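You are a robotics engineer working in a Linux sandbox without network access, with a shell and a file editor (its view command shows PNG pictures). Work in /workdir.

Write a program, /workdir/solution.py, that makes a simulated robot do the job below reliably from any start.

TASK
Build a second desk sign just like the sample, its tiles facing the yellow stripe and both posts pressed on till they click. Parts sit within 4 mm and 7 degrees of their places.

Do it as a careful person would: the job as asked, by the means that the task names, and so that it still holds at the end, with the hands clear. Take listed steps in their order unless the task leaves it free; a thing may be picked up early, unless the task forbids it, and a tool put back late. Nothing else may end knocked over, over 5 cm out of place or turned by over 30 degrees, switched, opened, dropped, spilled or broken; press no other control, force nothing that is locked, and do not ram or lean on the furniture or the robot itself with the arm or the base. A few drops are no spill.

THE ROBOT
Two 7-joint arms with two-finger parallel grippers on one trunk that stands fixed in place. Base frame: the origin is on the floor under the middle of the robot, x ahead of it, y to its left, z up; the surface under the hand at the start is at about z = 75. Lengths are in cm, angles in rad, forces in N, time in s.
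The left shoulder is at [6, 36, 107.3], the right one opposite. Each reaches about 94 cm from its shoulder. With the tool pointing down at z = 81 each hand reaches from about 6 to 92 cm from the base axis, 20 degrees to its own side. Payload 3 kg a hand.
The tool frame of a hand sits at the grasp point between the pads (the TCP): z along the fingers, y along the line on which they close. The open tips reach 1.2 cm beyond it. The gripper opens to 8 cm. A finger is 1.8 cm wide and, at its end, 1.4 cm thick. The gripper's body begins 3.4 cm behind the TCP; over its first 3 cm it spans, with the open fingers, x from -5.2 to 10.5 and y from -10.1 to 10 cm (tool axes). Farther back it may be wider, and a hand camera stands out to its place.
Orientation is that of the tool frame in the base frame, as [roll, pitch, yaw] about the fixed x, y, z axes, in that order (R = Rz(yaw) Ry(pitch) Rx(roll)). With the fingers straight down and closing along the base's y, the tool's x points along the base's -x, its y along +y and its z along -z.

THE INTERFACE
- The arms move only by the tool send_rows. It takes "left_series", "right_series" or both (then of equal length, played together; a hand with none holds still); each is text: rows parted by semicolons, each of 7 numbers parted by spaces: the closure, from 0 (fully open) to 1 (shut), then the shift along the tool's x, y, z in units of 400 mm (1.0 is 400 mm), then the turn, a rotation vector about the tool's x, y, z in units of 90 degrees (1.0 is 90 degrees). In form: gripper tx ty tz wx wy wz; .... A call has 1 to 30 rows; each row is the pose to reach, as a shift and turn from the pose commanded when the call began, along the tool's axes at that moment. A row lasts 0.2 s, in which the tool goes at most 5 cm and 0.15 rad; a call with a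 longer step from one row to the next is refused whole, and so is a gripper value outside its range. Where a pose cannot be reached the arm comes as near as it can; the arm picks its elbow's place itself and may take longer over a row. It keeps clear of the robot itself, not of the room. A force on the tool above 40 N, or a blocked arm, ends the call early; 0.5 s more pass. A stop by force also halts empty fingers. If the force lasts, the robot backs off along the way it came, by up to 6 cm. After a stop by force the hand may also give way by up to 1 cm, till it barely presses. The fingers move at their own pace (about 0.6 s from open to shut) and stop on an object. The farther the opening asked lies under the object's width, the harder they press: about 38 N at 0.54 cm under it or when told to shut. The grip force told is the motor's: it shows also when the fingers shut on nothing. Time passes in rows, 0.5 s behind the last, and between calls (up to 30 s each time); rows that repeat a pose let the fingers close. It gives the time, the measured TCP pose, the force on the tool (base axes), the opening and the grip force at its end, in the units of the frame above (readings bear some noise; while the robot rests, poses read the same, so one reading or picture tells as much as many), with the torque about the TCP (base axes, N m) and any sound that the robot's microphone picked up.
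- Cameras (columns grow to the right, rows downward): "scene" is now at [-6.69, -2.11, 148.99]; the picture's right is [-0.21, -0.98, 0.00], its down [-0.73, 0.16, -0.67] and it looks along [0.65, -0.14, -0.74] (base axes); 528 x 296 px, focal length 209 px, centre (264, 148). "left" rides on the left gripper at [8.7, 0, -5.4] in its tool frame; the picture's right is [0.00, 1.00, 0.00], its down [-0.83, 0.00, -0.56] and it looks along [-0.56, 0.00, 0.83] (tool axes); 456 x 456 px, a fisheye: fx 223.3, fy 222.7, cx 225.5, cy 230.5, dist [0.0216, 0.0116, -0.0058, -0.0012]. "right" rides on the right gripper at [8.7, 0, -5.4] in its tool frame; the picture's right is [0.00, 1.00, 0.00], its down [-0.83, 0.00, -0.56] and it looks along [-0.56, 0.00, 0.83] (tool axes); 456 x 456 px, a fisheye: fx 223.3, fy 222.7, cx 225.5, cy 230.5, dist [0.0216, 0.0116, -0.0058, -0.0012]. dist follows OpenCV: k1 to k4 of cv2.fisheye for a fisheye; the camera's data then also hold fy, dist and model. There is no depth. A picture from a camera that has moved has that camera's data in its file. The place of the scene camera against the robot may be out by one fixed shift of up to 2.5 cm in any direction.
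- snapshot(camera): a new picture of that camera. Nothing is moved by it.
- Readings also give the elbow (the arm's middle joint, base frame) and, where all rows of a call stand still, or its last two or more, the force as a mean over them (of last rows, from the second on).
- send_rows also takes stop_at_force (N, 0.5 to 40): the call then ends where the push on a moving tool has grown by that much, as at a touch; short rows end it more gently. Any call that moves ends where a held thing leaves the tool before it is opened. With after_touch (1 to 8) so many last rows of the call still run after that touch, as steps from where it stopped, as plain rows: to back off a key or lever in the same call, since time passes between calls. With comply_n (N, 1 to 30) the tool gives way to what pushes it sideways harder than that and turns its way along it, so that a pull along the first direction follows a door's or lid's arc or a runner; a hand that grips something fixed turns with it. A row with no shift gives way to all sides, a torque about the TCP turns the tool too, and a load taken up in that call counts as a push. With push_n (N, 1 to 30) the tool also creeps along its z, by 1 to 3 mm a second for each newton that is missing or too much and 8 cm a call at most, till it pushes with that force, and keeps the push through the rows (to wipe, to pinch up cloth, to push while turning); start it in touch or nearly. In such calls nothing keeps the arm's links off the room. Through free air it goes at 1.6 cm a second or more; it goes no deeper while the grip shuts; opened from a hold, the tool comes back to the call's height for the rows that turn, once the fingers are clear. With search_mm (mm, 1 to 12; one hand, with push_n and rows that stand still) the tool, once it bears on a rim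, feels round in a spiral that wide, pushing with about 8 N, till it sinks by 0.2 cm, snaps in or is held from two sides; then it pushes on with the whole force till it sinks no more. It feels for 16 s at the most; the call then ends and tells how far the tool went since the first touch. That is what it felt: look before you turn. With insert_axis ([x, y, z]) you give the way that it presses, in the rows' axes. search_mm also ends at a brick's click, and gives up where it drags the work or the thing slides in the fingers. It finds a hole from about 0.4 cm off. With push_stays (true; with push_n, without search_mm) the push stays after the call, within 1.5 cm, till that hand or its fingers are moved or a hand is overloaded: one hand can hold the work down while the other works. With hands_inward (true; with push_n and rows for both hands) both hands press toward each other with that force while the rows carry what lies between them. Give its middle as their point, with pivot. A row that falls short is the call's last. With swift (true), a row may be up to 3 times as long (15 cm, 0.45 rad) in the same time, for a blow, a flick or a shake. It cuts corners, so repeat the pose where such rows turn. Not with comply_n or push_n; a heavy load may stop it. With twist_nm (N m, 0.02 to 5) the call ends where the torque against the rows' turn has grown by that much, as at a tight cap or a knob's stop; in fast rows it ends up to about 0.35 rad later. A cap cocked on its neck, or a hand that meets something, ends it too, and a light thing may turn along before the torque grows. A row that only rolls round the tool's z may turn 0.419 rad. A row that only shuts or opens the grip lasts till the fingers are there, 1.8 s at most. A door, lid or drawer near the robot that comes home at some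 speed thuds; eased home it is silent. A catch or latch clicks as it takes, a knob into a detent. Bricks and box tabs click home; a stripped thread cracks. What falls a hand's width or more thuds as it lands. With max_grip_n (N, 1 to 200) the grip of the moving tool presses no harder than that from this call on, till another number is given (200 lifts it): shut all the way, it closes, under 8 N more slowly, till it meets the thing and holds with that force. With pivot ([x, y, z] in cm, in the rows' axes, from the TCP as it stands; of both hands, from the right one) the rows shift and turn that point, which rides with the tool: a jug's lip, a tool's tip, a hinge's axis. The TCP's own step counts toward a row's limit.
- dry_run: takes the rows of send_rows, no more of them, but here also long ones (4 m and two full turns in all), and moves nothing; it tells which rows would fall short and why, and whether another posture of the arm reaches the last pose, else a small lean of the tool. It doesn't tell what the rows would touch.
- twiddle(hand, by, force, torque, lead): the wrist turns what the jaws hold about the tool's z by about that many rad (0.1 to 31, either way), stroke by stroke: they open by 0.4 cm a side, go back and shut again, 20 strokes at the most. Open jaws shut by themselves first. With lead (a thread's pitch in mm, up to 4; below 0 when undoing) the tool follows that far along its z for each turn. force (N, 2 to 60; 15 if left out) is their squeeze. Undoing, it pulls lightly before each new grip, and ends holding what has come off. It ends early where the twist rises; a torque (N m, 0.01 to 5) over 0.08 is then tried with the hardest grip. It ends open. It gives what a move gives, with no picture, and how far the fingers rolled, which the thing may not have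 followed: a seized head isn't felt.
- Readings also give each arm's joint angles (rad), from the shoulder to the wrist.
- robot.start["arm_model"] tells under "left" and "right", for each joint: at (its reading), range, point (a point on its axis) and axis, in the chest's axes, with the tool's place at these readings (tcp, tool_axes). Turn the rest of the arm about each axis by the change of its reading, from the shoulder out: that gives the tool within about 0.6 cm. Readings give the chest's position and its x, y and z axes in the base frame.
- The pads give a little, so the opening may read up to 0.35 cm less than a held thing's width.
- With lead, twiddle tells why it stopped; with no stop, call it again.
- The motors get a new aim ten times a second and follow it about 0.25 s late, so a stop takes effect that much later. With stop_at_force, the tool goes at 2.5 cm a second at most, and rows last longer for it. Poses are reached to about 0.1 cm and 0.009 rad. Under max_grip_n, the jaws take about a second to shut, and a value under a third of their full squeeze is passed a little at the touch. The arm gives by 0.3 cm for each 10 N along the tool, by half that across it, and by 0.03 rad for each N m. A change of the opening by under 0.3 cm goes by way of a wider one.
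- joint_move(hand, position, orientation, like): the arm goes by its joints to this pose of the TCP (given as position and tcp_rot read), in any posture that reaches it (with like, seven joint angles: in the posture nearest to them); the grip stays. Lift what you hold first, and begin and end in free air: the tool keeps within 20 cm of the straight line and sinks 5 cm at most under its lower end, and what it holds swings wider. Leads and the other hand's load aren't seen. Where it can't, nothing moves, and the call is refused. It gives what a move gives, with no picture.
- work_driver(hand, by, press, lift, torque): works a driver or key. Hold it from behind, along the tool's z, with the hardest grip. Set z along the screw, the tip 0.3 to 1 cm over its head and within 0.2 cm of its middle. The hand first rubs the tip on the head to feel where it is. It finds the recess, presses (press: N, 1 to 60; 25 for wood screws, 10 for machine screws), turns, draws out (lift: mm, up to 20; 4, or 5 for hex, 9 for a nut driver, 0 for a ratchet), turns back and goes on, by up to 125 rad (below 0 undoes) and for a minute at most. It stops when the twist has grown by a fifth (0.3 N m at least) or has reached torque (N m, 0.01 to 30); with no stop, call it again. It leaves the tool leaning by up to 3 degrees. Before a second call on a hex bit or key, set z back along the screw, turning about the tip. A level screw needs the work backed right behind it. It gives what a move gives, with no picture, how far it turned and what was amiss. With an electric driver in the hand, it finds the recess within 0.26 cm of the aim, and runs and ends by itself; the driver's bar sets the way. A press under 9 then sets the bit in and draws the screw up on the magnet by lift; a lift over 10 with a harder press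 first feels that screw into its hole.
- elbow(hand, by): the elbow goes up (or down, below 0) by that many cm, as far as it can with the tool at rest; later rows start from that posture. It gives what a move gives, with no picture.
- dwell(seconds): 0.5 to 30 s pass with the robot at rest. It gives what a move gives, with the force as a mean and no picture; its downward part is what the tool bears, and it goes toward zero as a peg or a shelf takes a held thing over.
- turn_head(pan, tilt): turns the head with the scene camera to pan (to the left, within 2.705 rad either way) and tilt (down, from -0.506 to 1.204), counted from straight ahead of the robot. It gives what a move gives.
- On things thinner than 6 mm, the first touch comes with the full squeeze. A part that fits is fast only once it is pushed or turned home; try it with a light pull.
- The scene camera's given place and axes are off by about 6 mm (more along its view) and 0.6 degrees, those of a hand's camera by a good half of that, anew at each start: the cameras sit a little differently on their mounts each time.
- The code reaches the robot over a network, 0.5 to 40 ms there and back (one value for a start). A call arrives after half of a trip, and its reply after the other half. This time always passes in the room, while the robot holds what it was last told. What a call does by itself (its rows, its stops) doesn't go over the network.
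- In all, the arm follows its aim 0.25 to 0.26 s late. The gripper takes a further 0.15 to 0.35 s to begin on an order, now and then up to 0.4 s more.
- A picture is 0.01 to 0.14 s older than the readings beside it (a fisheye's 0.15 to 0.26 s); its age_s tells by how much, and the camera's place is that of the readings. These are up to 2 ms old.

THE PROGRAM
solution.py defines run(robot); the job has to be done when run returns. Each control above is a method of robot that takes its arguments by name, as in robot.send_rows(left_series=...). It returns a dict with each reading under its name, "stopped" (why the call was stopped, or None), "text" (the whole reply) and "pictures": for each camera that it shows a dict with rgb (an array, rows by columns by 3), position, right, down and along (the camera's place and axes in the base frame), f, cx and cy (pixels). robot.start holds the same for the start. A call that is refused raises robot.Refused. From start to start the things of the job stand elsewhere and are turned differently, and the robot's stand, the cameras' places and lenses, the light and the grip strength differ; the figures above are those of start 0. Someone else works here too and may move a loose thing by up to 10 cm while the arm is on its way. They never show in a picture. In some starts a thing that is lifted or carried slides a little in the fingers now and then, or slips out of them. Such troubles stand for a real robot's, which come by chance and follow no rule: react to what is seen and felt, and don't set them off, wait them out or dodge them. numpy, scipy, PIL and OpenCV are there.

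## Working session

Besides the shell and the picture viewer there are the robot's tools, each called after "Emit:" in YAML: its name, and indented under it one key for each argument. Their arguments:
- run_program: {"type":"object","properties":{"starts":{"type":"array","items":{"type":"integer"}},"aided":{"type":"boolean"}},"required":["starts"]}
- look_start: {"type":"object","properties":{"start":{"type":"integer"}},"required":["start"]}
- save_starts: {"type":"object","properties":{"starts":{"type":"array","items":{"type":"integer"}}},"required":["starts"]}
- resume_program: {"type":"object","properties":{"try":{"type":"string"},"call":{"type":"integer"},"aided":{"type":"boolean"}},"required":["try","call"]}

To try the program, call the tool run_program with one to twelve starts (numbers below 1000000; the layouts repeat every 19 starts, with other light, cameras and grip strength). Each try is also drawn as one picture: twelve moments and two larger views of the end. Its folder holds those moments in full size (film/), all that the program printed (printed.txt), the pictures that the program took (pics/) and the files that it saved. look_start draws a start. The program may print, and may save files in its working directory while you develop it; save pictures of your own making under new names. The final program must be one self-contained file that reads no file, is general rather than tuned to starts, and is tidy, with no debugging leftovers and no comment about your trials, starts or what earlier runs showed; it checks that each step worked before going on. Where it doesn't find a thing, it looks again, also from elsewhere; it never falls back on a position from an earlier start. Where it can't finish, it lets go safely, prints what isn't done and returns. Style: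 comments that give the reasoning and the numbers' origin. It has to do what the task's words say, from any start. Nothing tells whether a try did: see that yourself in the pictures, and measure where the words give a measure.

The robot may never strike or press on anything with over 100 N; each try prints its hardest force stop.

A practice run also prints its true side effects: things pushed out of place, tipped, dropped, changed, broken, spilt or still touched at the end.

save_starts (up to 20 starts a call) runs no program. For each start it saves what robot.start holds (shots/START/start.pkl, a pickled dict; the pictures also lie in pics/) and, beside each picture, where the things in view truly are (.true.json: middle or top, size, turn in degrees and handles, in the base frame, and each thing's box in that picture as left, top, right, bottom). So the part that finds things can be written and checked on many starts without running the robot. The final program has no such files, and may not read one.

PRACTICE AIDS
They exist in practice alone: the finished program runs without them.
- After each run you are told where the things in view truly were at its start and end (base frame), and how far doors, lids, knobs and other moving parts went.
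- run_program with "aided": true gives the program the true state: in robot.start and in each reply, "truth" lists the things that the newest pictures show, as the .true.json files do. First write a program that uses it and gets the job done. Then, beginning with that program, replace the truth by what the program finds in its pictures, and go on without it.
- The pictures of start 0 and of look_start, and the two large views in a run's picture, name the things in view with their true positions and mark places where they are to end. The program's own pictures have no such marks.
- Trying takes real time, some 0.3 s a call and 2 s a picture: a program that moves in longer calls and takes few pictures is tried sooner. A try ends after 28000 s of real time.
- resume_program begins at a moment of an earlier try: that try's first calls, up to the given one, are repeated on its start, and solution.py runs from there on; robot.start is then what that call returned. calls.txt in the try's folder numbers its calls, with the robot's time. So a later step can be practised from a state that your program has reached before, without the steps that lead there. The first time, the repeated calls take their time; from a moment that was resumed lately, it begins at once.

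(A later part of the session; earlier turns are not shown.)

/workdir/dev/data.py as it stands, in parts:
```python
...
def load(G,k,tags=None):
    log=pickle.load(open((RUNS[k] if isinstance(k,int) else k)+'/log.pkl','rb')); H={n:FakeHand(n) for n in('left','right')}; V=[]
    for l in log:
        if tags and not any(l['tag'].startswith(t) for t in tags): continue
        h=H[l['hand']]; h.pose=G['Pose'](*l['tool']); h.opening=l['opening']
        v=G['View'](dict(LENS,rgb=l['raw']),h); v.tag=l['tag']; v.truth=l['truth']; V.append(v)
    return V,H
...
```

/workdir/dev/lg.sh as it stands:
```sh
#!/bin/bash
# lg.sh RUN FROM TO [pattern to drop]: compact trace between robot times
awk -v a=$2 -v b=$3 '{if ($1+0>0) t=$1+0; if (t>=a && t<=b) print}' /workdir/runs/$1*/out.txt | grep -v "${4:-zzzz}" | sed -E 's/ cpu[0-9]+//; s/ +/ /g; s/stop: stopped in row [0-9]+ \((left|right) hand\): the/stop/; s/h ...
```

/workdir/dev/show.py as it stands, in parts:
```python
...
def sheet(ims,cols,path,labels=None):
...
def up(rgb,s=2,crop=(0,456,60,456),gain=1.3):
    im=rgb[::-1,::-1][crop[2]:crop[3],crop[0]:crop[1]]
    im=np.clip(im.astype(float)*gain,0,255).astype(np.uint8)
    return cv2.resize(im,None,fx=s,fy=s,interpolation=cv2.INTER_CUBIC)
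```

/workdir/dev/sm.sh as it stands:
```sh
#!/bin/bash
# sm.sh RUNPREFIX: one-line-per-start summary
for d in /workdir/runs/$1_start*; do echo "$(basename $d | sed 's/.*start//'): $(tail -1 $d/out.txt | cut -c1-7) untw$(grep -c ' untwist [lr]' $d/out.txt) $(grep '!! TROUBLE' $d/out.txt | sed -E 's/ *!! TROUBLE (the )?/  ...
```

Emit:
run_program:
  starts: [134,139,140,141,147,148,146,150,135,143]
  aided: false

```text
start 134: the program ran to its end; ended at 1399 s after 715 calls; force stops 0; side effects: sg arrow is still touched; picture: runs/023_start134/film.png
truly, at the start (base frame, cm): sign foot middle [62.6, 8.4, 76.5], turned -161.0 degrees; number eight tile middle [67.2, 36.2, 79.0], turned -88.0 degrees; number two tile middle [67.6, 23.0, 79.0], turned -88.0 degrees; arrow tile middle [75.6, 36.5, 79.0], turned -88.0 degrees; number four tile middle [75.8, 29.9, 79.0], turned -88.0 degrees; top rail middle [82.5, -20.9, 76.1], turned -85.0 degrees; sign post middle [84.1, 5.0, 77.7], turned -26.0 degrees; sign post middle [71.5, -3.6, 77.7], turned -95.0 degrees; number three tile middle [67.4, 29.6, 79.0], turned -88.0 degrees; tile holder middle [71.6, 29.8, 76.1], turned -88.0 degrees; stapler arm middle [63.1, -65.0, 79.1], turned to -0.0 degrees (shut 0.0, open 9.0); number six tile middle [76.0, 23.3, 79.0], turned -88.0 degrees; stapler middle [63.0, -65.0, 76.6], turned -20.0 degrees
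truly, at the end (base frame, cm): sign foot middle [62.5, 8.4, 76.5], turned -161.0 degrees; number eight tile middle [60.6, 7.7, 78.8], turned -161.0 degrees; number two tile middle [68.9, 10.6, 78.8], turned -161.0 degrees; number four tile middle [64.7, 9.1, 78.8], turned -161.0 degrees; top rail middle [82.6, -30.6, 76.1], turned -84.0 degrees; sign post middle [71.8, 11.6, 79.8], turned -61.0 degrees; sign post middle [53.2, 5.1, 79.8], turned -152.0 degrees; post holder middle [68.5, -20.0, 76.0], turned -90.0 degrees; sample sign middle [92.5, -23.9, 80.2], turned -106.0 degrees; tape end middle [87.7, -7.1, 75.6], slid to 0.0 (shut 0.0, open 9.0); clear tape roll middle [90.1, -7.2, 75.6], turned -90.0 degrees; number three tile middle [67.4, 29.6, 79.0], turned -88.0 degrees; empty tape core middle [92.2, 8.4, 78.7], turned 100.0 degrees; tape spindle middle [92.2, 8.7, 78.7], turned 90.0 degrees; tape dispenser middle [91.2, 8.7, 77.6], turned -90.0 degrees; tile holder middle [71.6, 29.8, 76.1], turned -88.0 degrees
truly, parts that move: stapler arm turns from 0 (shut) to 9 (open) degrees: -0 at the start, -0 to -0 on the way, -0 at the end; front right aerial turns from 0 (shut) to -75 (open) degrees: -16.2 at the start, -16.2 to -16.2 on the way, -16.2 at the end; tape end slides from 0 (shut) to 90 (open) mm: 0 at the start, 0 to 0 on the way, 0 at the end; right aerial turns from 0 (shut) to -75 (open) degrees: -5.1 at the start, -5.1 to -5.1 on the way, -5.1 at the end; cable flap turns from 0 (shut) to 100 (open) degrees: 27 at the start, 27 to 27 on the way, 27 at the end; wi-fi button slides from 0 (shut) to 2 (open) mm: -0 at the start, -0 to -0 on the way, -0 at the end; front left aerial turns from 0 (shut) to 75 (open) degrees: 63.7 at the start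, 63.7 to 63.7 on the way, 63.7 at the end; router power button slides from 0 (shut) to 2 (open) mm: -0 at the start, -0 to -0 on the way, -0 at the end
EXCEPTION EXCEPTION
EXCEPTION     ^^^^^^^^^^^^^^^^^^^^^^^^^^^^^^^^^^^^^^
RuntimeError: repeats: Looking again: the part for 'tile 4' is not in sight.

start 139: the program ran to its end; ended at 758 s after 482 calls; force stops 0; side effects: none; picture: runs/023_start139/film.png
truly, at the start (base frame, cm): sign foot middle [41.2, 8.0, 76.5], turned 102.0 degrees; number eight tile middle [51.3, 29.3, 79.0], turned -88.0 degrees; number two tile middle [51.7, 16.2, 79.0], turned -88.0 degrees; arrow tile middle [59.7, 29.6, 79.0], turned -88.0 degrees; number four tile middle [59.9, 23.0, 79.0], turned -88.0 degrees; top rail middle [54.3, -21.1, 75.8], turned 0.0 degrees; sign post middle [61.1, -24.8, 78.9], turned 136.0 degrees; sign post middle [44.8, -26.5, 78.9], turned -55.0 degrees; number three tile middle [51.5, 22.8, 79.0], turned -88.0 degrees; number six tile middle [60.1, 16.4, 79.0], turned -88.0 degrees; tile holder middle [55.7, 22.9, 76.1], turned -88.0 degrees; front right aerial middle [82.0, 35.3, 82.0], turned to -16.2 degrees (shut 0.0, open -75.0); clear tape roll middle [75.1, -17.2, 75.6], turned -90.0 degrees; post holder middle [53.5, -30.0, 76.0], turned -90.0 degrees; sample sign middle [72.8, -34.1, 80.2], turned -98.0 degrees; empty tape core middle [77.2, -1.7, 78.7], turned 100.0 degrees
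truly, at the end (base frame, cm): sign foot middle [41.2, 8.0, 76.5], turned 102.0 degrees; number eight tile middle [40.8, 10.0, 78.8], turned 102.0 degrees; number two tile middle [42.6, 1.4, 78.8], turned 102.0 degrees; arrow tile middle [39.8, 14.5, 78.8], turned 102.0 degrees; number four tile middle [41.7, 5.7, 78.8], turned 102.0 degrees; top rail middle [41.3, 7.9, 81.6], turned -78.0 degrees; sign post middle [39.2, 17.6, 79.8], turned 117.0 degrees; sign post middle [43.3, -1.6, 79.8], turned -65.0 degrees; front right aerial middle [82.0, 35.3, 82.0], turned to -16.2 degrees (shut 0.0, open -75.0); sample sign middle [72.8, -34.1, 80.2], turned -98.0 degrees; sticky note middle [89.0, 46.5, 81.4], turned -88.0 degrees; front left aerial middle [88.2, 60.4, 79.9], turned to 63.7 degrees (shut 0.0, open 75.0); left aerial middle [95.4, 53.6, 83.5], turned to -11.8 degrees (shut 0.0, open -75.0); post holder middle [53.5, -30.0, 76.0], turned -90.0 degrees; highlighter middle [64.0, -75.0, 75.9], turned -10.0 degrees; right aerial middle [90.8, 31.2, 82.4], turned to -5.1 degrees (shut 0.0, open -75.0)
truly, parts that move: front right aerial turns from 0 (shut) to -75 (open) degrees: -16.2 at the start, -16.2 to -16.2 on the way, -16.2 at the end; front left aerial turns from 0 (shut) to 75 (open) degrees: 63.7 at the start, 63.7 to 63.7 on the way, 63.7 at the end; left aerial turns from 0 (shut) to -75 (open) degrees: -11.8 at the start, -11.8 to -11.8 on the way, -11.8 at the end; right aerial turns from 0 (shut) to -75 (open) degrees: -5.1 at the start, -5.1 to -5.1 on the way, -5.1 at the end; rear right aerial turns from 0 (shut) to 75 (open) degrees: 8.5 at the start, 8.5 to 8.5 on the way, 8.5 at the end; router power button slides from 0 (shut) to 2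 (open) mm: -0 at the start, -0 to -0 on the way, -0 at the end; wi-fi button slides from 0 (shut) to 2 (open) mm: -0 at the start, -0 to -0 on the way, -0 at the end; stapler arm turns from 0 (shut) to 9 (open) degrees: -0 at the start, -0 to -0 on the way, -0 at the end
The sign is built.

start 140: the program ran to its end; ended at 978 s after 614 calls; force stops 0; side effects: none; picture: runs/023_start140/film.png
truly, at the start (base frame, cm): sign foot middle [71.8, -0.3, 76.5], turned 87.0 degrees; number eight tile middle [68.6, 38.1, 79.0], turned -89.0 degrees; number two tile middle [68.9, 24.9, 79.0], turned -89.0 degrees; arrow tile middle [77.0, 38.3, 79.0], turned -89.0 degrees; number four tile middle [77.2, 31.7, 79.0], turned -89.0 degrees; top rail middle [81.9, -13.6, 76.1], turned 92.0 degrees; sign post middle [62.0, -2.1, 77.7], turned -27.0 degrees; sign post middle [69.2, -30.2, 77.7], turned 151.0 degrees; number three tile middle [68.8, 31.5, 79.0], turned -89.0 degrees; post holder middle [68.5, -20.0, 76.0], turned -90.0 degrees; tile holder middle [73.0, 31.6, 76.1], turned -89.0 degrees; number six tile middle [77.3, 25.1, 79.0], turned -89.0 degrees; clear tape roll middle [90.1, -7.2, 75.6], turned -90.0 degrees; sample sign middle [91.1, -24.9, 80.2], turned -81.0 degrees
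truly, at the end (base frame, cm): sign foot middle [71.8, -0.3, 76.5], turned 87.0 degrees; number eight tile middle [71.9, 1.8, 78.8], turned 88.0 degrees; number two tile middle [71.5, -7.0, 78.8], turned 87.0 degrees; arrow tile middle [72.0, 6.3, 78.8], turned 88.0 degrees; number four tile middle [71.7, -2.6, 78.8], turned 88.0 degrees; top rail middle [71.8, -0.4, 81.6], turned -92.0 degrees; sign post middle [71.3, -10.1, 79.8], turned -26.0 degrees; sign post middle [72.2, 9.6, 79.8], turned -168.0 degrees; stapler arm middle [63.1, -65.1, 79.1], turned to -0.0 degrees (shut 0.0, open 9.0); number three tile middle [68.8, 31.5, 79.0], turned -89.0 degrees; stapler middle [63.0, -65.0, 76.6], turned -20.0 degrees; tile holder middle [73.0, 31.6, 76.1], turned -89.0 degrees; highlighter middle [79.0, -65.0, 75.9], turned -10.0 degrees; number six tile middle [77.3, 25.1, 79.0], turned -89.0 degrees; pen middle [73.0, -75.0, 75.5], turned -65.0 degrees; front right aerial middle [97.0, 45.3, 82.0], turned to -16.2 degrees (shut 0.0, open -75.0)
truly, parts that move: front right aerial turns from 0 (shut) to -75 (open) degrees: -16.2 at the start, -16.2 to -16.2 on the way, -16.2 at the end; stapler arm turns from 0 (shut) to 9 (open) degrees: -0 at the start, -0 to -0 on the way, -0 at the end; tape end slides from 0 (shut) to 90 (open) mm: 0 at the start, 0 to 0 on the way, 0 at the end; right aerial turns from 0 (shut) to -75 (open) degrees: -5.1 at the start, -5.1 to -5.1 on the way, -5.1 at the end; pairing button slides from 0 (shut) to 2 (open) mm: -0 at the start, -0 to -0 on the way, -0 at the end; wi-fi button slides from 0 (shut) to 2 (open) mm: -0 at the start, -0 to -0 on the way, -0 at the end
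The sign is built.

start 141: the program ran to its end; ended at 1203 s after 752 calls; force stops 0; side effects: none; picture: runs/023_start141/film.png
truly, at the start (base frame, cm): sign foot middle [78.9, -8.3, 76.5], turned -50.0 degrees; number eight tile middle [74.9, 30.5, 79.0], turned -89.0 degrees; number two tile middle [75.0, 17.3, 79.0], turned -89.0 degrees; arrow tile middle [83.3, 30.6, 79.0], turned -89.0 degrees; number four tile middle [83.3, 24.0, 79.0], turned -89.0 degrees; top rail middle [74.3, -21.3, 76.1], turned 5.0 degrees; sign post middle [59.6, -14.2, 77.7], turned -60.0 degrees; sign post middle [61.7, -0.5, 77.7], turned -91.0 degrees; post holder middle [72.0, -30.2, 76.0], turned -87.0 degrees; number three tile middle [74.9, 23.9, 79.0], turned -89.0 degrees; tile holder middle [79.1, 23.9, 76.1], turned -89.0 degrees; number six tile middle [83.4, 17.4, 79.0], turned -89.0 degrees
truly, at the end (base frame, cm): sign foot middle [68.6, -9.1, 76.5], turned -110.0 degrees; number eight tile middle [67.8, -11.1, 78.8], turned -110.0 degrees; number two tile middle [70.9, -2.8, 78.8], turned -110.0 degrees; arrow tile middle [66.3, -15.3, 78.8], turned -110.0 degrees; number four tile middle [69.4, -6.9, 78.8], turned -110.0 degrees; top rail middle [68.7, -9.1, 81.6], turned 70.0 degrees; sign post middle [65.2, -18.4, 79.8], turned 134.0 degrees; sign post middle [72.0, 0.1, 79.8], turned -108.0 degrees; post holder middle [72.0, -30.2, 76.0], turned -87.0 degrees; stapler arm middle [68.1, -75.1, 79.1], turned to -0.0 degrees (shut 0.0, open 9.0); number three tile middle [74.9, 23.9, 79.0], turned -89.0 degrees; stapler middle [68.0, -75.0, 76.6], turned -20.0 degrees; tile holder middle [79.1, 23.9, 76.1], turned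 -89.0 degrees; highlighter middle [84.0, -75.0, 75.9], turned -10.0 degrees; number six tile middle [83.4, 17.4, 79.0], turned -89.0 degrees; sample sign middle [97.9, -33.7, 80.2], turned -69.0 degrees
truly, parts that move: stapler arm turns from 0 (shut) to 9 (open) degrees: -0 at the start, -0 to -0 on the way, -0 at the end; front right aerial turns from 0 (shut) to -75 (open) degrees: -16.2 at the start, -16.2 to -16.2 on the way, -16.2 at the end; tape end slides from 0 (shut) to 90 (open) mm: 0 at the start, 0 to 0 on the way, 0 at the end; right aerial turns from 0 (shut) to -75 (open) degrees: -5.1 at the start, -5.1 to -5.1 on the way, -5.1 at the end; pairing button slides from 0 (shut) to 2 (open) mm: -0 at the start, -0 to -0 on the way, -0 at the end
The sign is built.

start 147: the program ran to its end; ended at 685 s after 466 calls; force stops 0; side effects: none; picture: runs/023_start147/film.png
truly, at the start (base frame, cm): sign foot middle [61.3, 1.2, 76.5], turned 160.0 degrees; number eight tile middle [58.3, 32.3, 79.0], turned -97.0 degrees; number two tile middle [56.7, 19.2, 79.0], turned -97.0 degrees; arrow tile middle [66.7, 31.3, 79.0], turned -97.0 degrees; number four tile middle [65.9, 24.8, 79.0], turned -97.0 degrees; top rail middle [67.5, -23.6, 76.1], turned 76.0 degrees; sign post middle [44.7, -10.2, 77.7], turned -54.0 degrees; sign post middle [53.2, -36.0, 77.7], turned -164.0 degrees; number three tile middle [57.5, 25.8, 79.0], turned -97.0 degrees; number six tile middle [65.1, 18.2, 79.0], turned -97.0 degrees; tile holder middle [61.7, 25.3, 76.1], turned -97.0 degrees; post holder middle [53.5, -22.7, 76.0], turned -91.0 degrees; sample sign middle [84.1, -28.8, 80.2], turned -83.0 degrees; clear tape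 roll middle [80.1, -12.2, 75.6], turned -90.0 degrees; front right aerial middle [87.0, 40.3, 82.0], turned to -16.2 degrees (shut 0.0, open -75.0); empty tape core middle [82.2, 3.3, 78.7], turned 100.0 degrees
truly, at the end (base frame, cm): sign foot middle [61.3, 1.2, 76.5], turned 160.0 degrees; number eight tile middle [59.3, 1.9, 78.8], turned 160.0 degrees; number two tile middle [67.6, -1.1, 78.8], turned 161.0 degrees; arrow tile middle [55.0, 3.4, 78.8], turned 161.0 degrees; number four tile middle [63.4, 0.4, 78.8], turned 161.0 degrees; top rail middle [61.2, 1.1, 81.6], turned -20.0 degrees; sign post middle [70.6, -2.2, 79.8], turned -67.0 degrees; sign post middle [52.1, 4.5, 79.8], turned -177.0 degrees; front right aerial middle [87.0, 40.3, 82.0], turned to -16.2 degrees (shut 0.0, open -75.0); stapler arm middle [53.1, -70.1, 79.1], turned to -0.0 degrees (shut 0.0, open 9.0); highlighter middle [69.0, -70.0, 75.9], turned -10.0 degrees; number three tile middle [57.5, 25.8, 79.0], turned -97.0 degrees; stapler middle [53.0, -70.0, 76.6], turned -20.0 degrees; sticky note middle [94.0, 51.5, 81.4], turned -88.0 degrees; tile holder middle [61.7, 25.3, 76.1], turned -97.0 degrees; sample sign middle [84.1, -28.8, 80.2], turned -83.0 degrees
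truly, parts that move: front right aerial turns from 0 (shut) to -75 (open) degrees: -16.2 at the start, -16.2 to -16.2 on the way, -16.2 at the end; stapler arm turns from 0 (shut) to 9 (open) degrees: -0 at the start, -0 to -0 on the way, -0 at the end; right aerial turns from 0 (shut) to -75 (open) degrees: -5.1 at the start, -5.1 to -5.1 on the way, -5.1 at the end; wi-fi button slides from 0 (shut) to 2 (open) mm: -0 at the start, -0 to -0 on the way, -0 at the end; router power button slides from 0 (shut) to 2 (open) mm: -0 at the start, -0 to -0 on the way, -0 at the end; tape end slides from 0 (shut) to 90 (open) mm: 0 at the start, 0 to 0 on the way, 0 at the end; pairing button slides from 0 (shut) to 2 (open) mm: -0 at the start, -0 to -0 on the way, -0 at the end
The sign is built.

start 148: the program ran to its end; ended at 966 s after 598 calls; force stops 0; side effects: none; picture: runs/023_start148/film.png
truly, at the start (base frame, cm): sign foot middle [57.5, -10.9, 76.5], turned 86.0 degrees; number eight tile middle [49.5, 29.5, 79.0], turned -85.0 degrees; number two tile middle [50.8, 16.4, 79.0], turned -85.0 degrees; arrow tile middle [57.9, 30.3, 79.0], turned -85.0 degrees; number four tile middle [58.5, 23.7, 79.0], turned -85.0 degrees; top rail middle [66.7, -11.2, 75.8], turned 79.0 degrees; sign post middle [45.7, -14.8, 77.7], turned 166.0 degrees; sign post middle [39.9, 1.9, 77.7], turned 137.0 degrees; number three tile middle [50.1, 22.9, 79.0], turned -85.0 degrees; number six tile middle [59.1, 17.2, 79.0], turned -85.0 degrees; tile holder middle [54.3, 23.3, 76.1], turned -85.0 degrees; front right aerial middle [82.0, 35.3, 82.0], turned to -16.2 degrees (shut 0.0, open -75.0); post holder middle [53.5, -30.0, 76.0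], turned -90.0 degrees; network plug middle [82.6, 42.9, 77.9], turned -99.0 degrees; right aerial middle [90.8, 31.2, 82.4], turned to -5.1 degrees (shut 0.0, open -75.0); sticky note middle [89.0, 46.5, 81.4], turned -88.0 degrees
truly, at the end (base frame, cm): sign foot middle [57.4, -10.9, 76.5], turned 85.0 degrees; number eight tile middle [57.6, -8.8, 78.8], turned 85.0 degrees; number two tile middle [56.9, -17.6, 78.8], turned 85.0 degrees; arrow tile middle [58.0, -4.3, 78.8], turned 85.0 degrees; number four tile middle [57.2, -13.2, 78.8], turned 85.0 degrees; top rail middle [57.4, -11.0, 81.6], turned 85.0 degrees; sign post middle [56.6, -20.7, 79.8], turned -126.0 degrees; sign post middle [58.2, -1.1, 79.8], turned 103.0 degrees; front right aerial middle [82.0, 35.3, 82.0], turned to -16.2 degrees (shut 0.0, open -75.0); sample sign middle [76.4, -32.9, 80.2], turned -81.0 degrees; sticky note middle [89.0, 46.5, 81.4], turned -88.0 degrees; front left aerial middle [88.2, 60.4, 79.9], turned to 63.7 degrees (shut 0.0, open 75.0); post holder middle [53.5, -30.0, 76.0], turned -90.0 degrees; left aerial middle [95.4, 53.6, 83.5], turned to -11.8 degrees (shut 0.0, open -75.0); highlighter middle [64.0, -75.0, 75.9], turned -10.0 degrees; right aerial middle [90.8, 31.2, 82.4], turned to -5.1 degrees (shut 0.0, open -75.0)
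truly, parts that move: front right aerial turns from 0 (shut) to -75 (open) degrees: -16.2 at the start, -16.2 to -16.2 on the way, -16.2 at the end; right aerial turns from 0 (shut) to -75 (open) degrees: -5.1 at the start, -5.1 to -5.1 on the way, -5.1 at the end; front left aerial turns from 0 (shut) to 75 (open) degrees: 63.7 at the start, 63.7 to 63.7 on the way, 63.7 at the end; left aerial turns from 0 (shut) to -75 (open) degrees: -11.8 at the start, -11.8 to -11.8 on the way, -11.8 at the end; rear right aerial turns from 0 (shut) to 75 (open) degrees: 8.5 at the start, 8.5 to 8.5 on the way, 8.5 at the end; tape end slides from 0 (shut) to 90 (open) mm: 0 at the start, 0 to 0 on the way, 0 at the end; router power button slides from 0 (shut) to 2 (open) mm: -0 at the start, -0 to -0 on the way, -0 at the end; wi-fi button slides from 0 (shut) to 2 (open) mm: -0 at the start, -0 to -0 on the way, -0 at the end
The sign is built.

start 146: the program ran to its end; ended at 980 s after 607 calls; force stops 0; side effects: none; picture: runs/023_start146/film.png
truly, at the start (base frame, cm): sign foot middle [53.8, 4.7, 76.5], turned 103.0 degrees; number eight tile middle [60.6, 36.6, 79.0], turned -74.0 degrees; number two tile middle [64.3, 23.9, 79.0], turned -74.0 degrees; arrow tile middle [68.7, 38.9, 79.0], turned -74.0 degrees; number four tile middle [70.5, 32.6, 79.0], turned -74.0 degrees; top rail middle [77.3, -19.6, 75.8], turned 99.0 degrees; sign post middle [71.4, -4.6, 77.7], turned 118.0 degrees; sign post middle [67.6, -6.3, 77.7], turned -117.0 degrees; number three tile middle [62.4, 30.2, 79.0], turned -74.0 degrees; post holder middle [63.5, -20.0, 76.0], turned -90.0 degrees; tile holder middle [66.5, 31.4, 76.1], turned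 -74.0 degrees; number six tile middle [72.3, 26.2, 79.0], turned -74.0 degrees
truly, at the end (base frame, cm): sign foot middle [53.8, 4.7, 76.5], turned 103.0 degrees; number eight tile middle [53.3, 6.7, 78.8], turned 103.0 degrees; number two tile middle [55.4, -1.8, 78.8], turned 103.0 degrees; arrow tile middle [52.3, 11.0, 78.8], turned 104.0 degrees; number four tile middle [54.4, 2.5, 78.8], turned 103.0 degrees; top rail middle [53.9, 4.7, 81.6], turned -76.0 degrees; sign post middle [51.6, 14.3, 79.8], turned 91.0 degrees; sign post middle [56.1, -4.8, 79.8], turned -134.0 degrees; stapler arm middle [58.1, -65.0, 79.1], turned to -0.0 degrees (shut 0.0, open 9.0); number three tile middle [62.4, 30.2, 79.0], turned -74.0 degrees; stapler middle [58.0, -65.0, 76.6], turned -20.0 degrees; highlighter middle [74.0, -65.0, 75.9], turned -10.0 degrees; tile holder middle [66.5, 31.4, 76.1], turned -74.0 degrees; front right aerial middle [92.0, 45.3, 82.0], turned to -16.2 degrees (shut 0.0, open -75.0); number six tile middle [72.3, 26.2, 79.0], turned -74.0 degrees; pen middle [68.0, -75.0, 75.5], turned -65.0 degrees
truly, parts that move: front right aerial turns from 0 (shut) to -75 (open) degrees: -16.2 at the start, -16.2 to -16.2 on the way, -16.2 at the end; stapler arm turns from 0 (shut) to 9 (open) degrees: -0 at the start, -0 to -0 on the way, -0 at the end; tape end slides from 0 (shut) to 90 (open) mm: 0 at the start, 0 to 0 on the way, 0 at the end; cable flap turns from 0 (shut) to 100 (open) degrees: 27 at the start, 27 to 27 on the way, 27 at the end; right aerial turns from 0 (shut) to -75 (open) degrees: -5.1 at the start, -5.1 to -5.1 on the way, -5.1 at the end; pairing button slides from 0 (shut) to 2 (open) mm: -0 at the start, -0 to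 -0 on the way, -0 at the end; wi-fi button slides from 0 (shut) to 2 (open) mm: -0 at the start, -0 to -0 on the way, -0 at the end
The sign is built.

start 150: the program ran to its end; ended at 715 s after 474 calls; force stops 0; side effects: none; picture: runs/023_start150/film.png
truly, at the start (base frame, cm): sign foot middle [69.8, -4.5, 76.5], turned -127.0 degrees; number eight tile middle [68.3, 29.6, 79.0], turned -104.0 degrees; number two tile middle [65.2, 16.7, 79.0], turned -104.0 degrees; arrow tile middle [76.5, 27.6, 79.0], turned -104.0 degrees; number four tile middle [74.9, 21.2, 79.0], turned -104.0 degrees; top rail middle [65.2, -42.4, 76.5], turned -42.0 degrees; sign post middle [56.2, -24.1, 77.7], turned -87.0 degrees; sign post middle [60.3, -21.9, 75.8], turned 7.0 degrees; number three tile middle [66.8, 23.2, 79.0], turned -104.0 degrees; tile holder middle [70.8, 22.2, 76.1], turned -104.0 degrees; number six tile middle [73.4, 14.8, 79.0], turned -104.0 degrees; post holder middle [66.9, -30.3, 76.0], turned -89.0 degrees; front right aerial middle [97.0, 35.3, 82.0], turned to -16.2 degrees (shut 0.0, open -75.0)
truly, at the end (base frame, cm): sign foot middle [69.8, -4.5, 76.5], turned -127.0 degrees; number eight tile middle [68.5, -6.2, 78.8], turned -127.0 degrees; number two tile middle [73.8, 0.8, 78.8], turned -127.0 degrees; arrow tile middle [65.7, -9.8, 78.8], turned -127.0 degrees; number four tile middle [71.1, -2.7, 78.8], turned -127.0 degrees; top rail middle [69.8, -4.6, 81.6], turned 53.0 degrees; sign post middle [63.8, -12.3, 79.8], turned -104.0 degrees; sign post middle [75.7, 3.4, 79.8], turned -18.0 degrees; post holder middle [66.9, -30.3, 76.0], turned -89.0 degrees; stapler arm middle [63.1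, -75.1, 79.1], turned to -0.0 degrees (shut 0.0, open 9.0); number three tile middle [66.8, 23.2, 79.0], turned -104.0 degrees; stapler middle [63.0, -75.0, 76.6], turned -20.0 degrees; tile holder middle [70.8, 22.2, 76.1], turned -104.0 degrees; highlighter middle [79.0, -75.0, 75.9], turned -10.0 degrees; sample sign middle [93.1, -35.0, 80.2], turned -69.0 degrees; front right aerial middle [97.0, 35.3, 82.0], turned to -16.2 degrees (shut 0.0, open -75.0)
truly, parts that move: front right aerial turns from 0 (shut) to -75 (open) degrees: -16.2 at the start, -16.2 to -16.2 on the way, -16.2 at the end; stapler arm turns from 0 (shut) to 9 (open) degrees: -0 at the start, -0 to -0 on the way, -0 at the end; router power button slides from 0 (shut) to 2 (open) mm: -0 at the start, -0 to -0 on the way, -0 at the end; tape end slides from 0 (shut) to 90 (open) mm: 0 at the start, 0 to 0 on the way, 0 at the end; right aerial turns from 0 (shut) to -75 (open) degrees: -5.1 at the start, -5.1 to -5.1 on the way, -5.1 at the end; cable flap turns from 0 (shut) to 100 (open) degrees: 27 at the start, 27 to 27 on the way, 27 at the end; wi-fi button slides from 0 (shut) to 2 (open) mm: -0 at the start, -0 to -0 on the way, -0 at the end
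The sign is built.

start 135: the program ran to its end; ended at 870 s after 560 calls; force stops 0; side effects: none; picture: runs/023_start135/film.png
truly, at the start (base frame, cm): sign foot middle [57.9, -3.5, 76.5], turned -63.0 degrees; number eight tile middle [64.1, 26.1, 79.0], turned -83.0 degrees; number two tile middle [65.7, 13.0, 79.0], turned -83.0 degrees; arrow tile middle [72.4, 27.1, 79.0], turned -83.0 degrees; number four tile middle [73.3, 20.6, 79.0], turned -83.0 degrees; top rail middle [71.7, -40.3, 76.6], turned 116.0 degrees; sign post middle [61.8, -22.0, 75.8], turned -175.0 degrees; sign post middle [68.6, -21.9, 77.7], turned -125.0 degrees; number three tile middle [64.9, 19.5, 79.0], turned -83.0 degrees; tile holder middle [69.1, 20.1, 76.1], turned -83.0 degrees; number six tile middle [74.1, 14.0, 79.0], turned -83.0 degrees; post holder middle [67.7, -30.4, 76.0], turned -90.0 degrees; front right aerial middle [97.0, 35.3, 82.0], turned to -16.2 degrees (shut 0.0, open -75.0)
truly, at the end (base frame, cm): sign foot middle [57.9, -3.5, 76.5], turned -63.0 degrees; number eight tile middle [58.9, -5.4, 78.8], turned -63.0 degrees; number two tile middle [54.8, 2.4, 78.8], turned -63.0 degrees; arrow tile middle [61.0, -9.5, 78.8], turned -63.0 degrees; number four tile middle [56.8, -1.5, 78.8], turned -63.0 degrees; top rail middle [57.9, -3.6, 81.6], turned -63.0 degrees; sign post middle [53.3, 5.3, 79.8], turned 161.0 degrees; sign post middle [62.4, -12.2, 79.8], turned -137.0 degrees; post holder middle [67.7, -30.4, 76.0], turned -90.0 degrees; stapler arm middle [63.1, -75.1, 79.1], turned to -0.0 degrees (shut 0.0, open 9.0); stapler middle [63.0, -75.0, 76.6], turned -20.0 degrees; sample sign middle [90.4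, -34.8, 80.2], turned -85.0 degrees; highlighter middle [79.0, -75.0, 75.9], turned -10.0 degrees; tile holder middle [69.1, 20.1, 76.1], turned -83.0 degrees; front right aerial middle [97.0, 35.3, 82.0], turned to -16.2 degrees (shut 0.0, open -75.0); network plug middle [97.6, 42.9, 77.9], turned -99.0 degrees
truly, parts that move: front right aerial turns from 0 (shut) to -75 (open) degrees: -16.2 at the start, -16.2 to -16.2 on the way, -16.2 at the end; stapler arm turns from 0 (shut) to 9 (open) degrees: -0 at the start, -0 to -0 on the way, -0 at the end; router power button slides from 0 (shut) to 2 (open) mm: -0 at the start, -0 to -0 on the way, -0 at the end; tape end slides from 0 (shut) to 90 (open) mm: 0 at the start, 0 to 0 on the way, 0 at the end; cable flap turns from 0 (shut) to 100 (open) degrees: 27 at the start, 27 to 27 on the way, 27 at the end; right aerial turns from 0 (shut) to -75 (open) degrees: -5.1 at the start, -5.1 to -5.1 on the way, -5.1 at the end
The sign is built.

start 143: the program ran to its end; ended at 882 s after 564 calls; force stops 0; side effects: none; picture: runs/023_start143/film.png
truly, at the start (base frame, cm): sign foot middle [79.6, 6.1, 76.5], turned -136.0 degrees; number eight tile middle [69.8, 38.7, 79.0], turned -79.0 degrees; number two tile middle [72.4, 25.7, 79.0], turned -79.0 degrees; arrow tile middle [78.0, 40.3, 79.0], turned -79.0 degrees; number four tile middle [79.3, 33.8, 79.0], turned -79.0 degrees; top rail middle [66.6, -13.6, 77.0], turned 166.0 degrees; sign post middle [72.0, -31.8, 77.7], turned 68.0 degrees; sign post middle [88.3, -12.9, 77.7], turned 24.0 degrees; number three tile middle [71.1, 32.2, 79.0], turned -79.0 degrees; tile holder middle [75.2, 33.0, 76.1],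 turned -79.0 degrees; number six tile middle [80.6, 27.4, 79.0], turned -79.0 degrees; post holder middle [71.7, -15.2, 76.0], turned -90.0 degrees
truly, at the end (base frame, cm): sign foot middle [75.0, 12.7, 76.5], turned -137.0 degrees; number eight tile middle [73.5, 11.3, 78.8], turned -137.0 degrees; number two tile middle [80.0, 17.2, 78.8], turned -137.0 degrees; arrow tile middle [70.3, 8.3, 78.8], turned -138.0 degrees; number four tile middle [76.8, 14.3, 78.8], turned -137.0 degrees; top rail middle [75.1, 12.7, 81.6], turned -138.0 degrees; sign post middle [67.8, 6.0, 79.8], turned 76.0 degrees; sign post middle [82.3, 19.4, 79.8], turned 21.0 degrees; stapler arm middle [68.1, -65.1, 79.1], turned to -0.0 degrees (shut 0.0, open 9.0); number three tile middle [71.1, 32.2, 79.0], turned -79.0 degrees; stapler middle [68.0, -65.0, 76.6], turned -20.0 degrees; tile holder middle [75.2, 33.0, 76.1], turned -79.0 degrees; highlighter middle [84.0, -65.0, 75.9], turned -10.0 degrees; number six tile middle [80.6, 27.4, 79.0], turned -79.0 degrees; pen middle [78.0, -75.0, 75.5], turned -65.0 degrees; front right aerial middle [102.0, 45.3, 82.0], turned to -16.2 degrees (shut 0.0, open -75.0)
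truly, parts that move: front right aerial turns from 0 (shut) to -75 (open) degrees: -16.2 at the start, -16.2 to -16.2 on the way, -16.2 at the end; stapler arm turns from 0 (shut) to 9 (open) degrees: -0 at the start, -0 to -0 on the way, -0 at the end; tape end slides from 0 (shut) to 90 (open) mm: 0 at the start, 0 to 0 on the way, 0 at the end; cable flap turns from 0 (shut) to 100 (open) degrees: 27 at the start, 27 to 27 on the way, 27 at the end; right aerial turns from 0 (shut) to -75 (open) degrees: -5.1 at the start, -5.1 to -5.1 on the way, -5.1 at the end; wi-fi button slides from 0 (shut) to 2 (open) mm: -0 at the start, -0 to -0 on the way, -0 at the end; pairing button slides from 0 (shut) to 2 (open) mm: -0 at the start, -0 to -0 on the way, -0 at the end
The sign is built.
```

```bash
cd /workdir/dev; ./sm.sh 023
```

```text
134: 1398.5  untw0 144 fingers did not close on the rail as t|331 post has slid in the fingers|742 tile has slid in the fingers|743 tile slipped out of the left hand|891 there is no way to bring the part for |
135:  869.8  untw0 674 rail has slid in the fingers|811 part jams on the way into its seat|
139:  758.1  untw0 436 tile has slid in the fingers|
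140:  977.9  untw0 704 foot is not where it was seen|793 fingers did not close on the rail as t|
141: 1202.5  untw0 313 post slipped out of the left hand|1046 rail slipped out of the right hand|
143:  881.6  untw0 317 there is no way to bring the part for |738 fingers met something on their way dow|
146:  979.6  untw0 351 tile has slid in the fingers|723 rail slipped out of the left hand|817 fingers did not close on the rail as t|
147:  684.5  untw0 647 part jams on the way into its seat|
148:  966.0  untw1 206 post slipped out of the left hand|379 post has slid in the fingers|
150:  715.2  untw0 673 part jams on the way into its seat|
```

View /workdir/runs/023_start134/film.png

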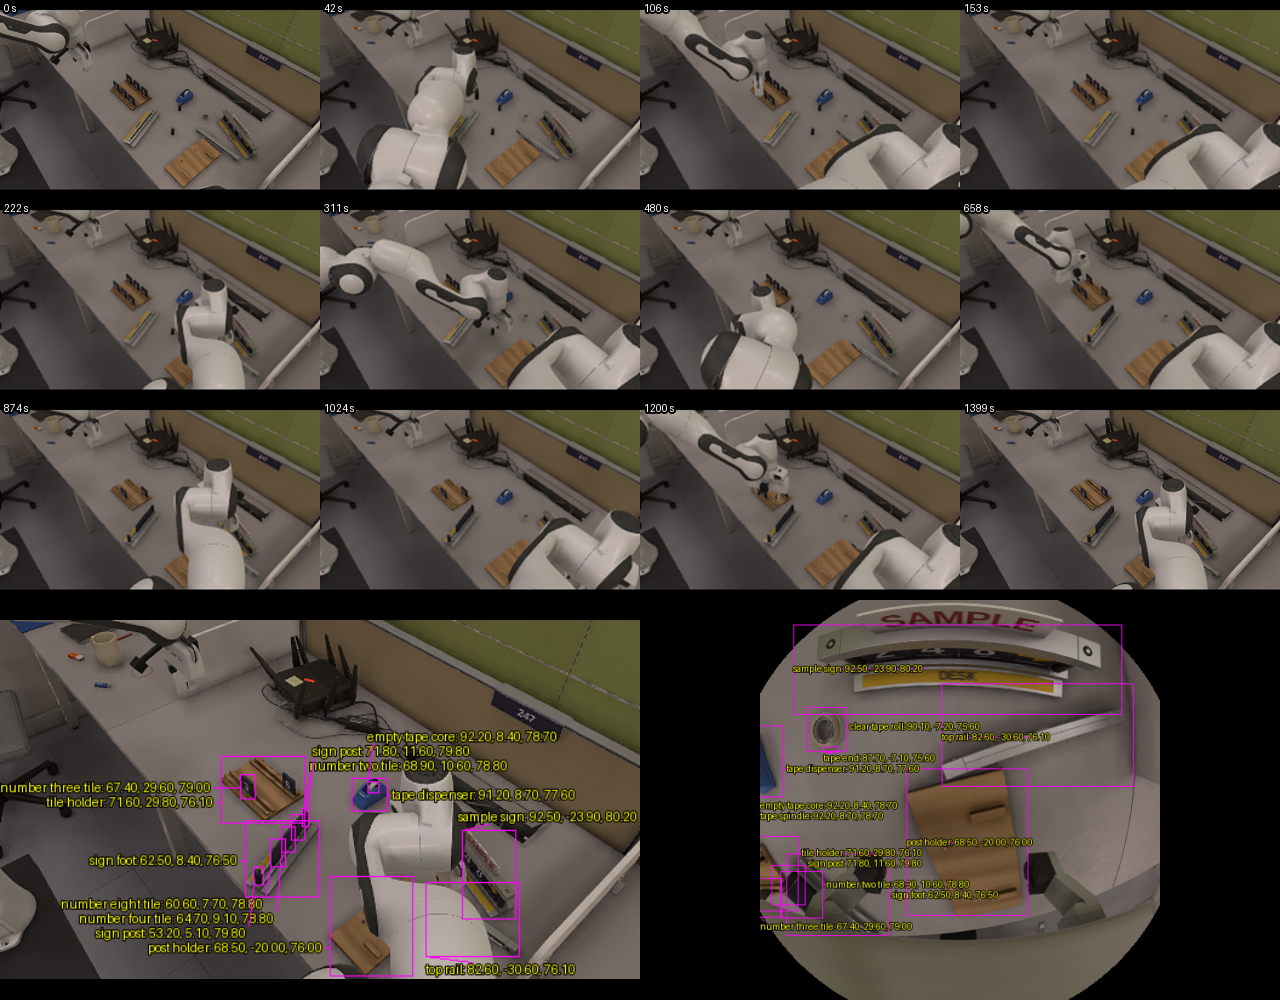

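```bash
cd /workdir/dev; W=220 ./lg.sh 023_start134 700 1010; cat t30.py | head -40; cat show.py
```

```text
 704.8 = work_in True miss [-0.12 -0.01 0.01] 0.62(-0 -0 1) 0.37(-1 -2 0) 0.30(-1 -1 0) 0.08(-2 1 1) 0.02(-1 0 3) 0.01(-0 -1 5) 0.01(1 -1 7) 0.00(1 -1 12) 0.01(-2 0 4)
 713.3 = locate_foot P[62.52 8.35 75.] y-160.8
 713.3 = sits tile 3 True 1.00
 713.3 mount tile[tile 4]@[75.52 36.44 79.] y-91 up[0. 0. 1.] s0.90 tile 4
 722.2 = search tile r2.5: tile@[75.6 36.43 79.] y92 up[0. 0. 1.] s0.66
 722.2 = examine tile[tile 4]@[75.6 36.43 79.] y-88 up[0. 0. 1.] s0.66 prints *0.95 0.50 0.45
 722.2 pick Move(mount left S[75.6 36.43 80.4] y-88 p0.00 w0.8 o2.6 -> S[56.26 6.17 80.2] y-161 p0.00 c1.9)
 735.1 = pick opening 0.69
 742.2 = locate_foot P[62.52 8.34 75.] y-160.8
 742.2 = end_offset 1.94
 742.2 !! TROUBLE the tile has slid in the fingers
 742.2 free_hands
 742.2 put_down left P[67.5 -2.5 77.8] y-160.8
 743.7 !! TROUBLE the tile slipped out of the left hand
 743.7 free_hands
 744.5 * call 447 stop held thing left heard: thud [57.21 11.36 88.39] F [0. -0.8 -0.3]
 752.6 survey 4
 791.8 = locate_foot P[62.55 8.34 75.] y-160.8
 799.3 = sits left post True 1.00
 799.3 = sits right post True 1.00
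 799.3 = sits tile 1 True 1.00
 799.3 = sits tile 2 True 1.00
 799.3 = sits tile 3 True 1.00
 818.5 = search tile r16: 
 818.5 = search tile r100: tile@[99.72 49.03 75.79] y-8 up[-0.08 1. 0.02] s0.42 | tile@[100.32 55.11 77.41] y-129 up[0.45 0.89 -0.06] s0.41
 852.2 = search rail r16: rail@[81.88 -25.8 76.51] y98 up[0.03 1. 0.01] s0.37 | rail@[82.09 -26.03 76.1] y96 up[-0. 1. 0.] s0.36
 852.2 = search rail r100: rail@[82.41 -28.99 76.1] y96 up[0. 1. 0.] s0.38 | rail@[82.41 -28.94 76.1] y96 up[0. 1. 0.] s0.38
 852.2 = survey 
 sample@[92.59 -23.92 75.] y-107 up[0. 0. 1.] s1.00
 foot@[62.55 8.34 75.] y-161 up[0. 0. 1.] s1.00
 tile[tile 4]@[99.72 49.03 75.79] y-8 up[-0.08 1. 0.02] s0.42
 tile@[75.81 23.16 79.] y-89 up[0. 0. 1.] s0.69
 tile@[67.34 29.65 79.] y-88 up[0. 0. 1.] s0.53
 post@[71.9 11.59 78.8] y-41 up[0. 0. 1.] s1.00
 post@[53.2 5.09 78.8] y-71 up[0. 0. 1.] s1.00
 tile@[68.81 10.52 78.8] y-161 up[0. 0. 1.] s1.00
 tile@[64.63 9.07 78.8] y-161 up[0. 0. 1.] s1.00
 tile@[60.46 7.61 78.8] y-161 up[0. 0. 1.] s1.00
 852.2 place_foot
 852.2 mount tile[tile 4]@[99.72 49.03 75.79] y-8 up[-0.08 1. 0.02] s0.42 tile 4
 891.3 = search tile r2.5: tile@[100.35 47.33 76.41] y84 up[0.01 0.9 -0.44] s0.53 | tile@[100.52 50.9 77.92] y90 up[-0.08 0.89 -0.45] s0.40
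 891.3 = examine tile[tile 4]@[100.35 47.33 76.41] y84 up[0.01 0.9 -0.44] s0.53 prints *0.00 0.00 0.00
 891.3 !! TROUBLE there is no way to bring the part for 'tile 4' to its seat
 891.3 free_hands
 898.0 survey 5
 939.9 = locate_foot P[62.53 8.33 75.] y-160.8
 947.2 = sits left post True 1.00
 947.2 = sits right post True 1.00
 947.2 = sits tile 1 True 1.00
 947.2 = sits tile 2 True 1.00
 947.2 = sits tile 3 True 1.00
 971.2 = search tile r16: tile@[98.26 50.01 77.8] y80 up[0. 0. 1.] s0.31
 971.2 = search tile r100: 
1003.2 = search rail r16: rail@[82.05 -25.73 76.1] y96 up[-0. 1. 0.] s0.40 | rail@[82.05 -25.72 76.1] y96 up[-0. 1. 0.] s0.39
1003.2 = search rail r100: rail@[82.1 -26.28 76.1] y96 up[-0. 1. 0.] s0.37 | rail@[81.77 -25.04 76.68] y98 up[0.03 1. 0.01] s0.36
1003.2 = survey 
 sample@[92.52 -23.92 75.] y-106 up[0. 0. 1.] s1.00
 foot@[62.53 8.33 75.] y-161 up[0. 0. 1.] s1.00
 tile@[75.81 23.16 79.] y-89 up[0. 0. 1.] s0.69
 tile@[67.34 29.65 79.] y-88 up[0. 0. 1.] s0.53
 post@[71.88 11.59 78.8] y-41 up[0. 0. 1.] s1.00
 post@[53.18 5.07 78.8] y-71 up[0. 0. 1.] s1.00
 tile@[68.79 10.51 78.8] y-161 up[0. 0. 1.] s1.00
 tile@[64.62 9.06 78.8] y-161 up[0. 0. 1.] s1.00
 tile@[60.44 7.6 78.8] y-161 up[0. 0. 1.] s1.00
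1003.2 place_foot
1003.2 free_hands
exec(open('/workdir/dev/data.py').read()); exec(src(1,2,3,4,5,6,7))
def loadf(run,want=lambda l:True,most=40):
    log=pickle.load(open(glob.glob('/workdir/runs/'+run+'*')[0]+'/log.pkl','rb')); H={n:FakeHand(n) for n in('left','right')}; V=[]
    for l in log:
        h=H[l['hand']]; h.camera_fix=l['fix'] if np.any(l['fix']) else h.camera_fix
        if not want(l) or len(V)>=most: continue
        h.pose=Pose(*l['tool']); h.opening=l['opening']
        v=View(dict(LENS,rgb=l['raw']),h); v.tag=l['tag']; v.truth=l['truth']; v.t=l['t']; v.raw=l['raw']; V.append(v)
    return V
def crop(v,p,half=70,s=3):
    c=np.clip(v.project(np.array(p,float)).round().astype(int),half,456-half); im=v.raw[c[1]-half:c[1]+half,c[0]-half:c[0]+half][::-1,::-1]
    return cv2.resize(np.clip(im*1.3,0,255).astype(np.uint8),None,fx=s,fy=s,interpolation=cv2.INTER_CUBIC)
import pickle,sys,numpy as np,cv2
def sheet(ims,cols,path,labels=None):
    h=max(i.shape[0] for i in ims); w=max(i.shape[1] for i in ims)
    rows=(len(ims)+cols-1)//cols
    W=np.zeros((rows*h,cols*w,3),np.uint8)
    for k,i in enumerate(ims):
        i=np.ascontiguousarray(i if i.ndim==3 else np.dstack([i]*3)).astype(np.uint8)
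        if labels: cv2.putText(i,str(labels[k]),(3,14),0,0.5,(255,255,0),1)
        W[(k//cols)*h:(k//cols)*h+i.shape[0],(k%cols)*w:(k%cols)*w+i.shape[1]]=i
    cv2.imwrite(path,W[...,::-1])
def up(rgb,s=2,crop=(0,456,60,456),gain=1.3):
    im=rgb[::-1,::-1][crop[2]:crop[3],crop[0]:crop[1]]
    im=np.clip(im.astype(float)*gain,0,255).astype(np.uint8)
    return cv2.resize(im,None,fx=s,fy=s,interpolation=cv2.INTER_CUBIC)
```

```bash
cd /workdir/dev; W=220 ./lg.sh 023_start134 95 260
```

```text
 120.7 = match_tiles 0.97/0.81 0.98/0.85 0.98/0.94 0.97/0.67
 120.7 = survey 
 sample@[92.54 -23.86 75.] y-106 up[0. 0. 1.] s1.00
 foot@[62.59 8.35 75.] y-161 up[0. 0. 1.] s1.00
 post@[84.2 4.94 76.8] y-4 up[0. 0. 1.] s0.93
 post@[71.53 -3.66 76.8] y-10 up[0. 0. 1.] s0.92
 tile[tile 4]@[75.52 36.44 79.] y-91 up[0. 0. 1.] s0.90
 tile[tile 3]@[67.17 36.21 79.] y-91 up[0. 0. 1.] s0.92
 tile[tile 2]@[75.82 29.85 79.] y-93 up[0. 0. 1.] s0.74
 tile@[75.81 23.16 79.] y-89 up[0. 0. 1.] s0.69
 tile@[67.34 29.65 79.] y-88 up[0. 0. 1.] s0.53
 tile[tile 1]@[67.53 23.07 79.] y-88 up[0. 0. 1.] s0.60
 rail@[82.44 -20.95 76.1] y95 up[0. 1. 0.] s0.67
 120.7 place_foot
 131.6 = examine rail@[82.5 -20.93 76.1] y95 up[0. 1. 0.] s0.63
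 131.6 pick Move(put right S[82.15 -16.95 77.73] y95 p0.17 w1.6 o3.4 -> S[77.71 -1.72 77.73] y-235 p0.17 c12.6)
 144.4 !! TROUBLE the fingers did not close on the rail as they should
 144.4 free_hands
 153.4 survey 1
 195.5 = locate_foot P[62.57 8.35 75.] y-160.9
 221.7 = search rail r16: rail@[82.06 -25.87 76.1] y96 up[-0. 1. 0.] s0.38 | rail@[82.06 -25.77 76.1] y96 up[-0. 1. 0.] s0.37
 221.7 = search rail r100: rail@[82.41 -28.99 76.1] y96 up[0. 1. 0.] s0.35 | rail@[82.12 -28.93 76.16] y96 up[-0. -0.02 1.] s0.34
 221.7 = survey 
 sample@[92.56 -23.98 75.] y-106 up[0. 0. 1.] s1.00
 foot@[62.57 8.35 75.] y-161 up[0. 0. 1.] s1.00
 post@[84.2 4.94 76.8] y-4 up[0. 0. 1.] s0.93
 post@[71.53 -3.66 76.8] y-10 up[0. 0. 1.] s0.92
 tile[tile 4]@[75.52 36.44 79.] y-91 up[0. 0. 1.] s0.90
 tile[tile 3]@[67.17 36.21 79.] y-91 up[0. 0. 1.] s0.92
 tile[tile 2]@[75.82 29.85 79.] y-93 up[0. 0. 1.] s0.74
 tile@[75.81 23.16 79.] y-89 up[0. 0. 1.] s0.69
 tile@[67.34 29.65 79.] y-88 up[0. 0. 1.] s0.53
 tile[tile 1]@[67.53 23.07 79.] y-88 up[0. 0. 1.] s0.60
 221.7 place_foot
 221.7 mount post@[84.2 4.94 76.8] y-4 up[0. 0. 1.] s0.93 left post
 255.5 = search post r2.5: post@[84.15 4.99 76.8] y-7 up[0. 0. 1.] s0.83
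 255.5 = examine post@[84.14 4.98 76.8] y-7 up[0. 0. 1.] s0.75
 255.5 pick Move(mount left S[84.14 4.98 77.8] y15 p-0.33 w1.6 o3.4 -> S[71.93 11.58 79.8] y-19 p-0.33 c3.5)
```

```bash
cd /workdir/dev; ls ../runs/023_start134/film; cat > t50.py <<'EOF'
import pickle,numpy as np
from show import *
log=pickle.load(open('/workdir/runs/023_start134/log.pkl','rb'))
L=[l for l in log if 738<l['t']<800]
print([(l['t'],l['hand'],l['opening']) for l in L])
sheet([up(l['raw'],1,(0,456,0,456)) for l in L[:12]],4,'/tmp/a.png',['%s %.0f'%(l['hand'],l['t']) for l in L[:12]])
T=pickle.load(open('/workdir/runs/023_start134/track.pkl','rb'))
for i,(k,s,r) in enumerate(T):
    if 'left_position' in r and 741<r.get('time_s',0)<765: print(i,k,s,r['time_s'],r['left_position'],r['left_tcp_rot'],r['left_opening'],r['left_contact_force'],r['left_ft_torque'],r.get('heard'))
EOF
python t50.py
```

```text
00_0s.png
01_42s.png
02_106s.png
03_153s.png
04_222s.png
05_311s.png
06_480s.png
07_658s.png
08_874s.png
09_1024s.png
10_1200s.png
11_1399s.png
[(740.5, 'left', 0.69), (742.2, 'left', 0.69), (755.3, 'left', 8.02), (757.0, 'left', 8.02), (760.0, 'left', 8.02), (763.8, 'left', 8.02), (770.8, 'right', 7.95), (773.2, 'right', 7.95), (775.5, 'right', 7.95), (777.3, 'right', 7.95), (790.0, 'left', 8.02), (791.8, 'left', 8.02), (797.2, 'left', 8.02), (799.3, 'left', 8.02)]
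443 send_rows look_at_foot 742.2 [57.34, 11.31, 87.16] [-3.136, 0.005, 0.335] 0.69 [0.0, 0.5, -0.3] [-0.04, 0.0, -0.01] None
445 send_rows put_down 743.7 [57.21, 11.36, 88.39] [3.14, 0.0, 0.335] 0.0 [0.2, -0.7, 0.6] [0.03, 0.05, 0.05] None
446 send_rows free_hands 744.5 [57.21, 11.36, 88.39] [3.14, 0.0, 0.335] 0.0 [0.0, -0.8, -0.3] [0.0, 0.0, 0.02] thud
447 send_rows free_hands 750.5 [64.38, 46.72, 101.64] [-3.138, -0.002, 2.899] 0.0 [-0.1, -0.1, -0.4] [0.0, 0.03, 0.0] None
448 send_rows free_hands 752.6 [65.02, 49.98, 102.98] [-3.138, -0.002, -3.14] 0.0 [-0.5, 0.0, -0.3] [0.0, 0.01, -0.01] None
449 send_rows overview 755.3 [65.51, 28.03, 102.99] [-3.142, -0.248, -2.477] 8.02 [-0.1, -0.1, 0.0] [-0.01, 0.01, 0.0] None
451 send_rows overview 757.0 [68.78, 29.22, 102.99] [-3.138, -0.255, -2.812] 8.02 [0.0, -0.7, -0.7] [0.01, 0.0, 0.01] None
453 send_rows overview 760.0 [72.12, 5.16, 102.79] [3.133, -0.246, -2.922] 8.02 [-0.8, 1.0, -0.4] [0.01, -0.01, -0.01] None
455 send_rows overview 763.8 [56.52, 8.99, 103.09] [-3.14, -0.246, 2.211] 8.02 [0.5, -0.4, 0.1] [0.02, -0.01, 0.01] None
```

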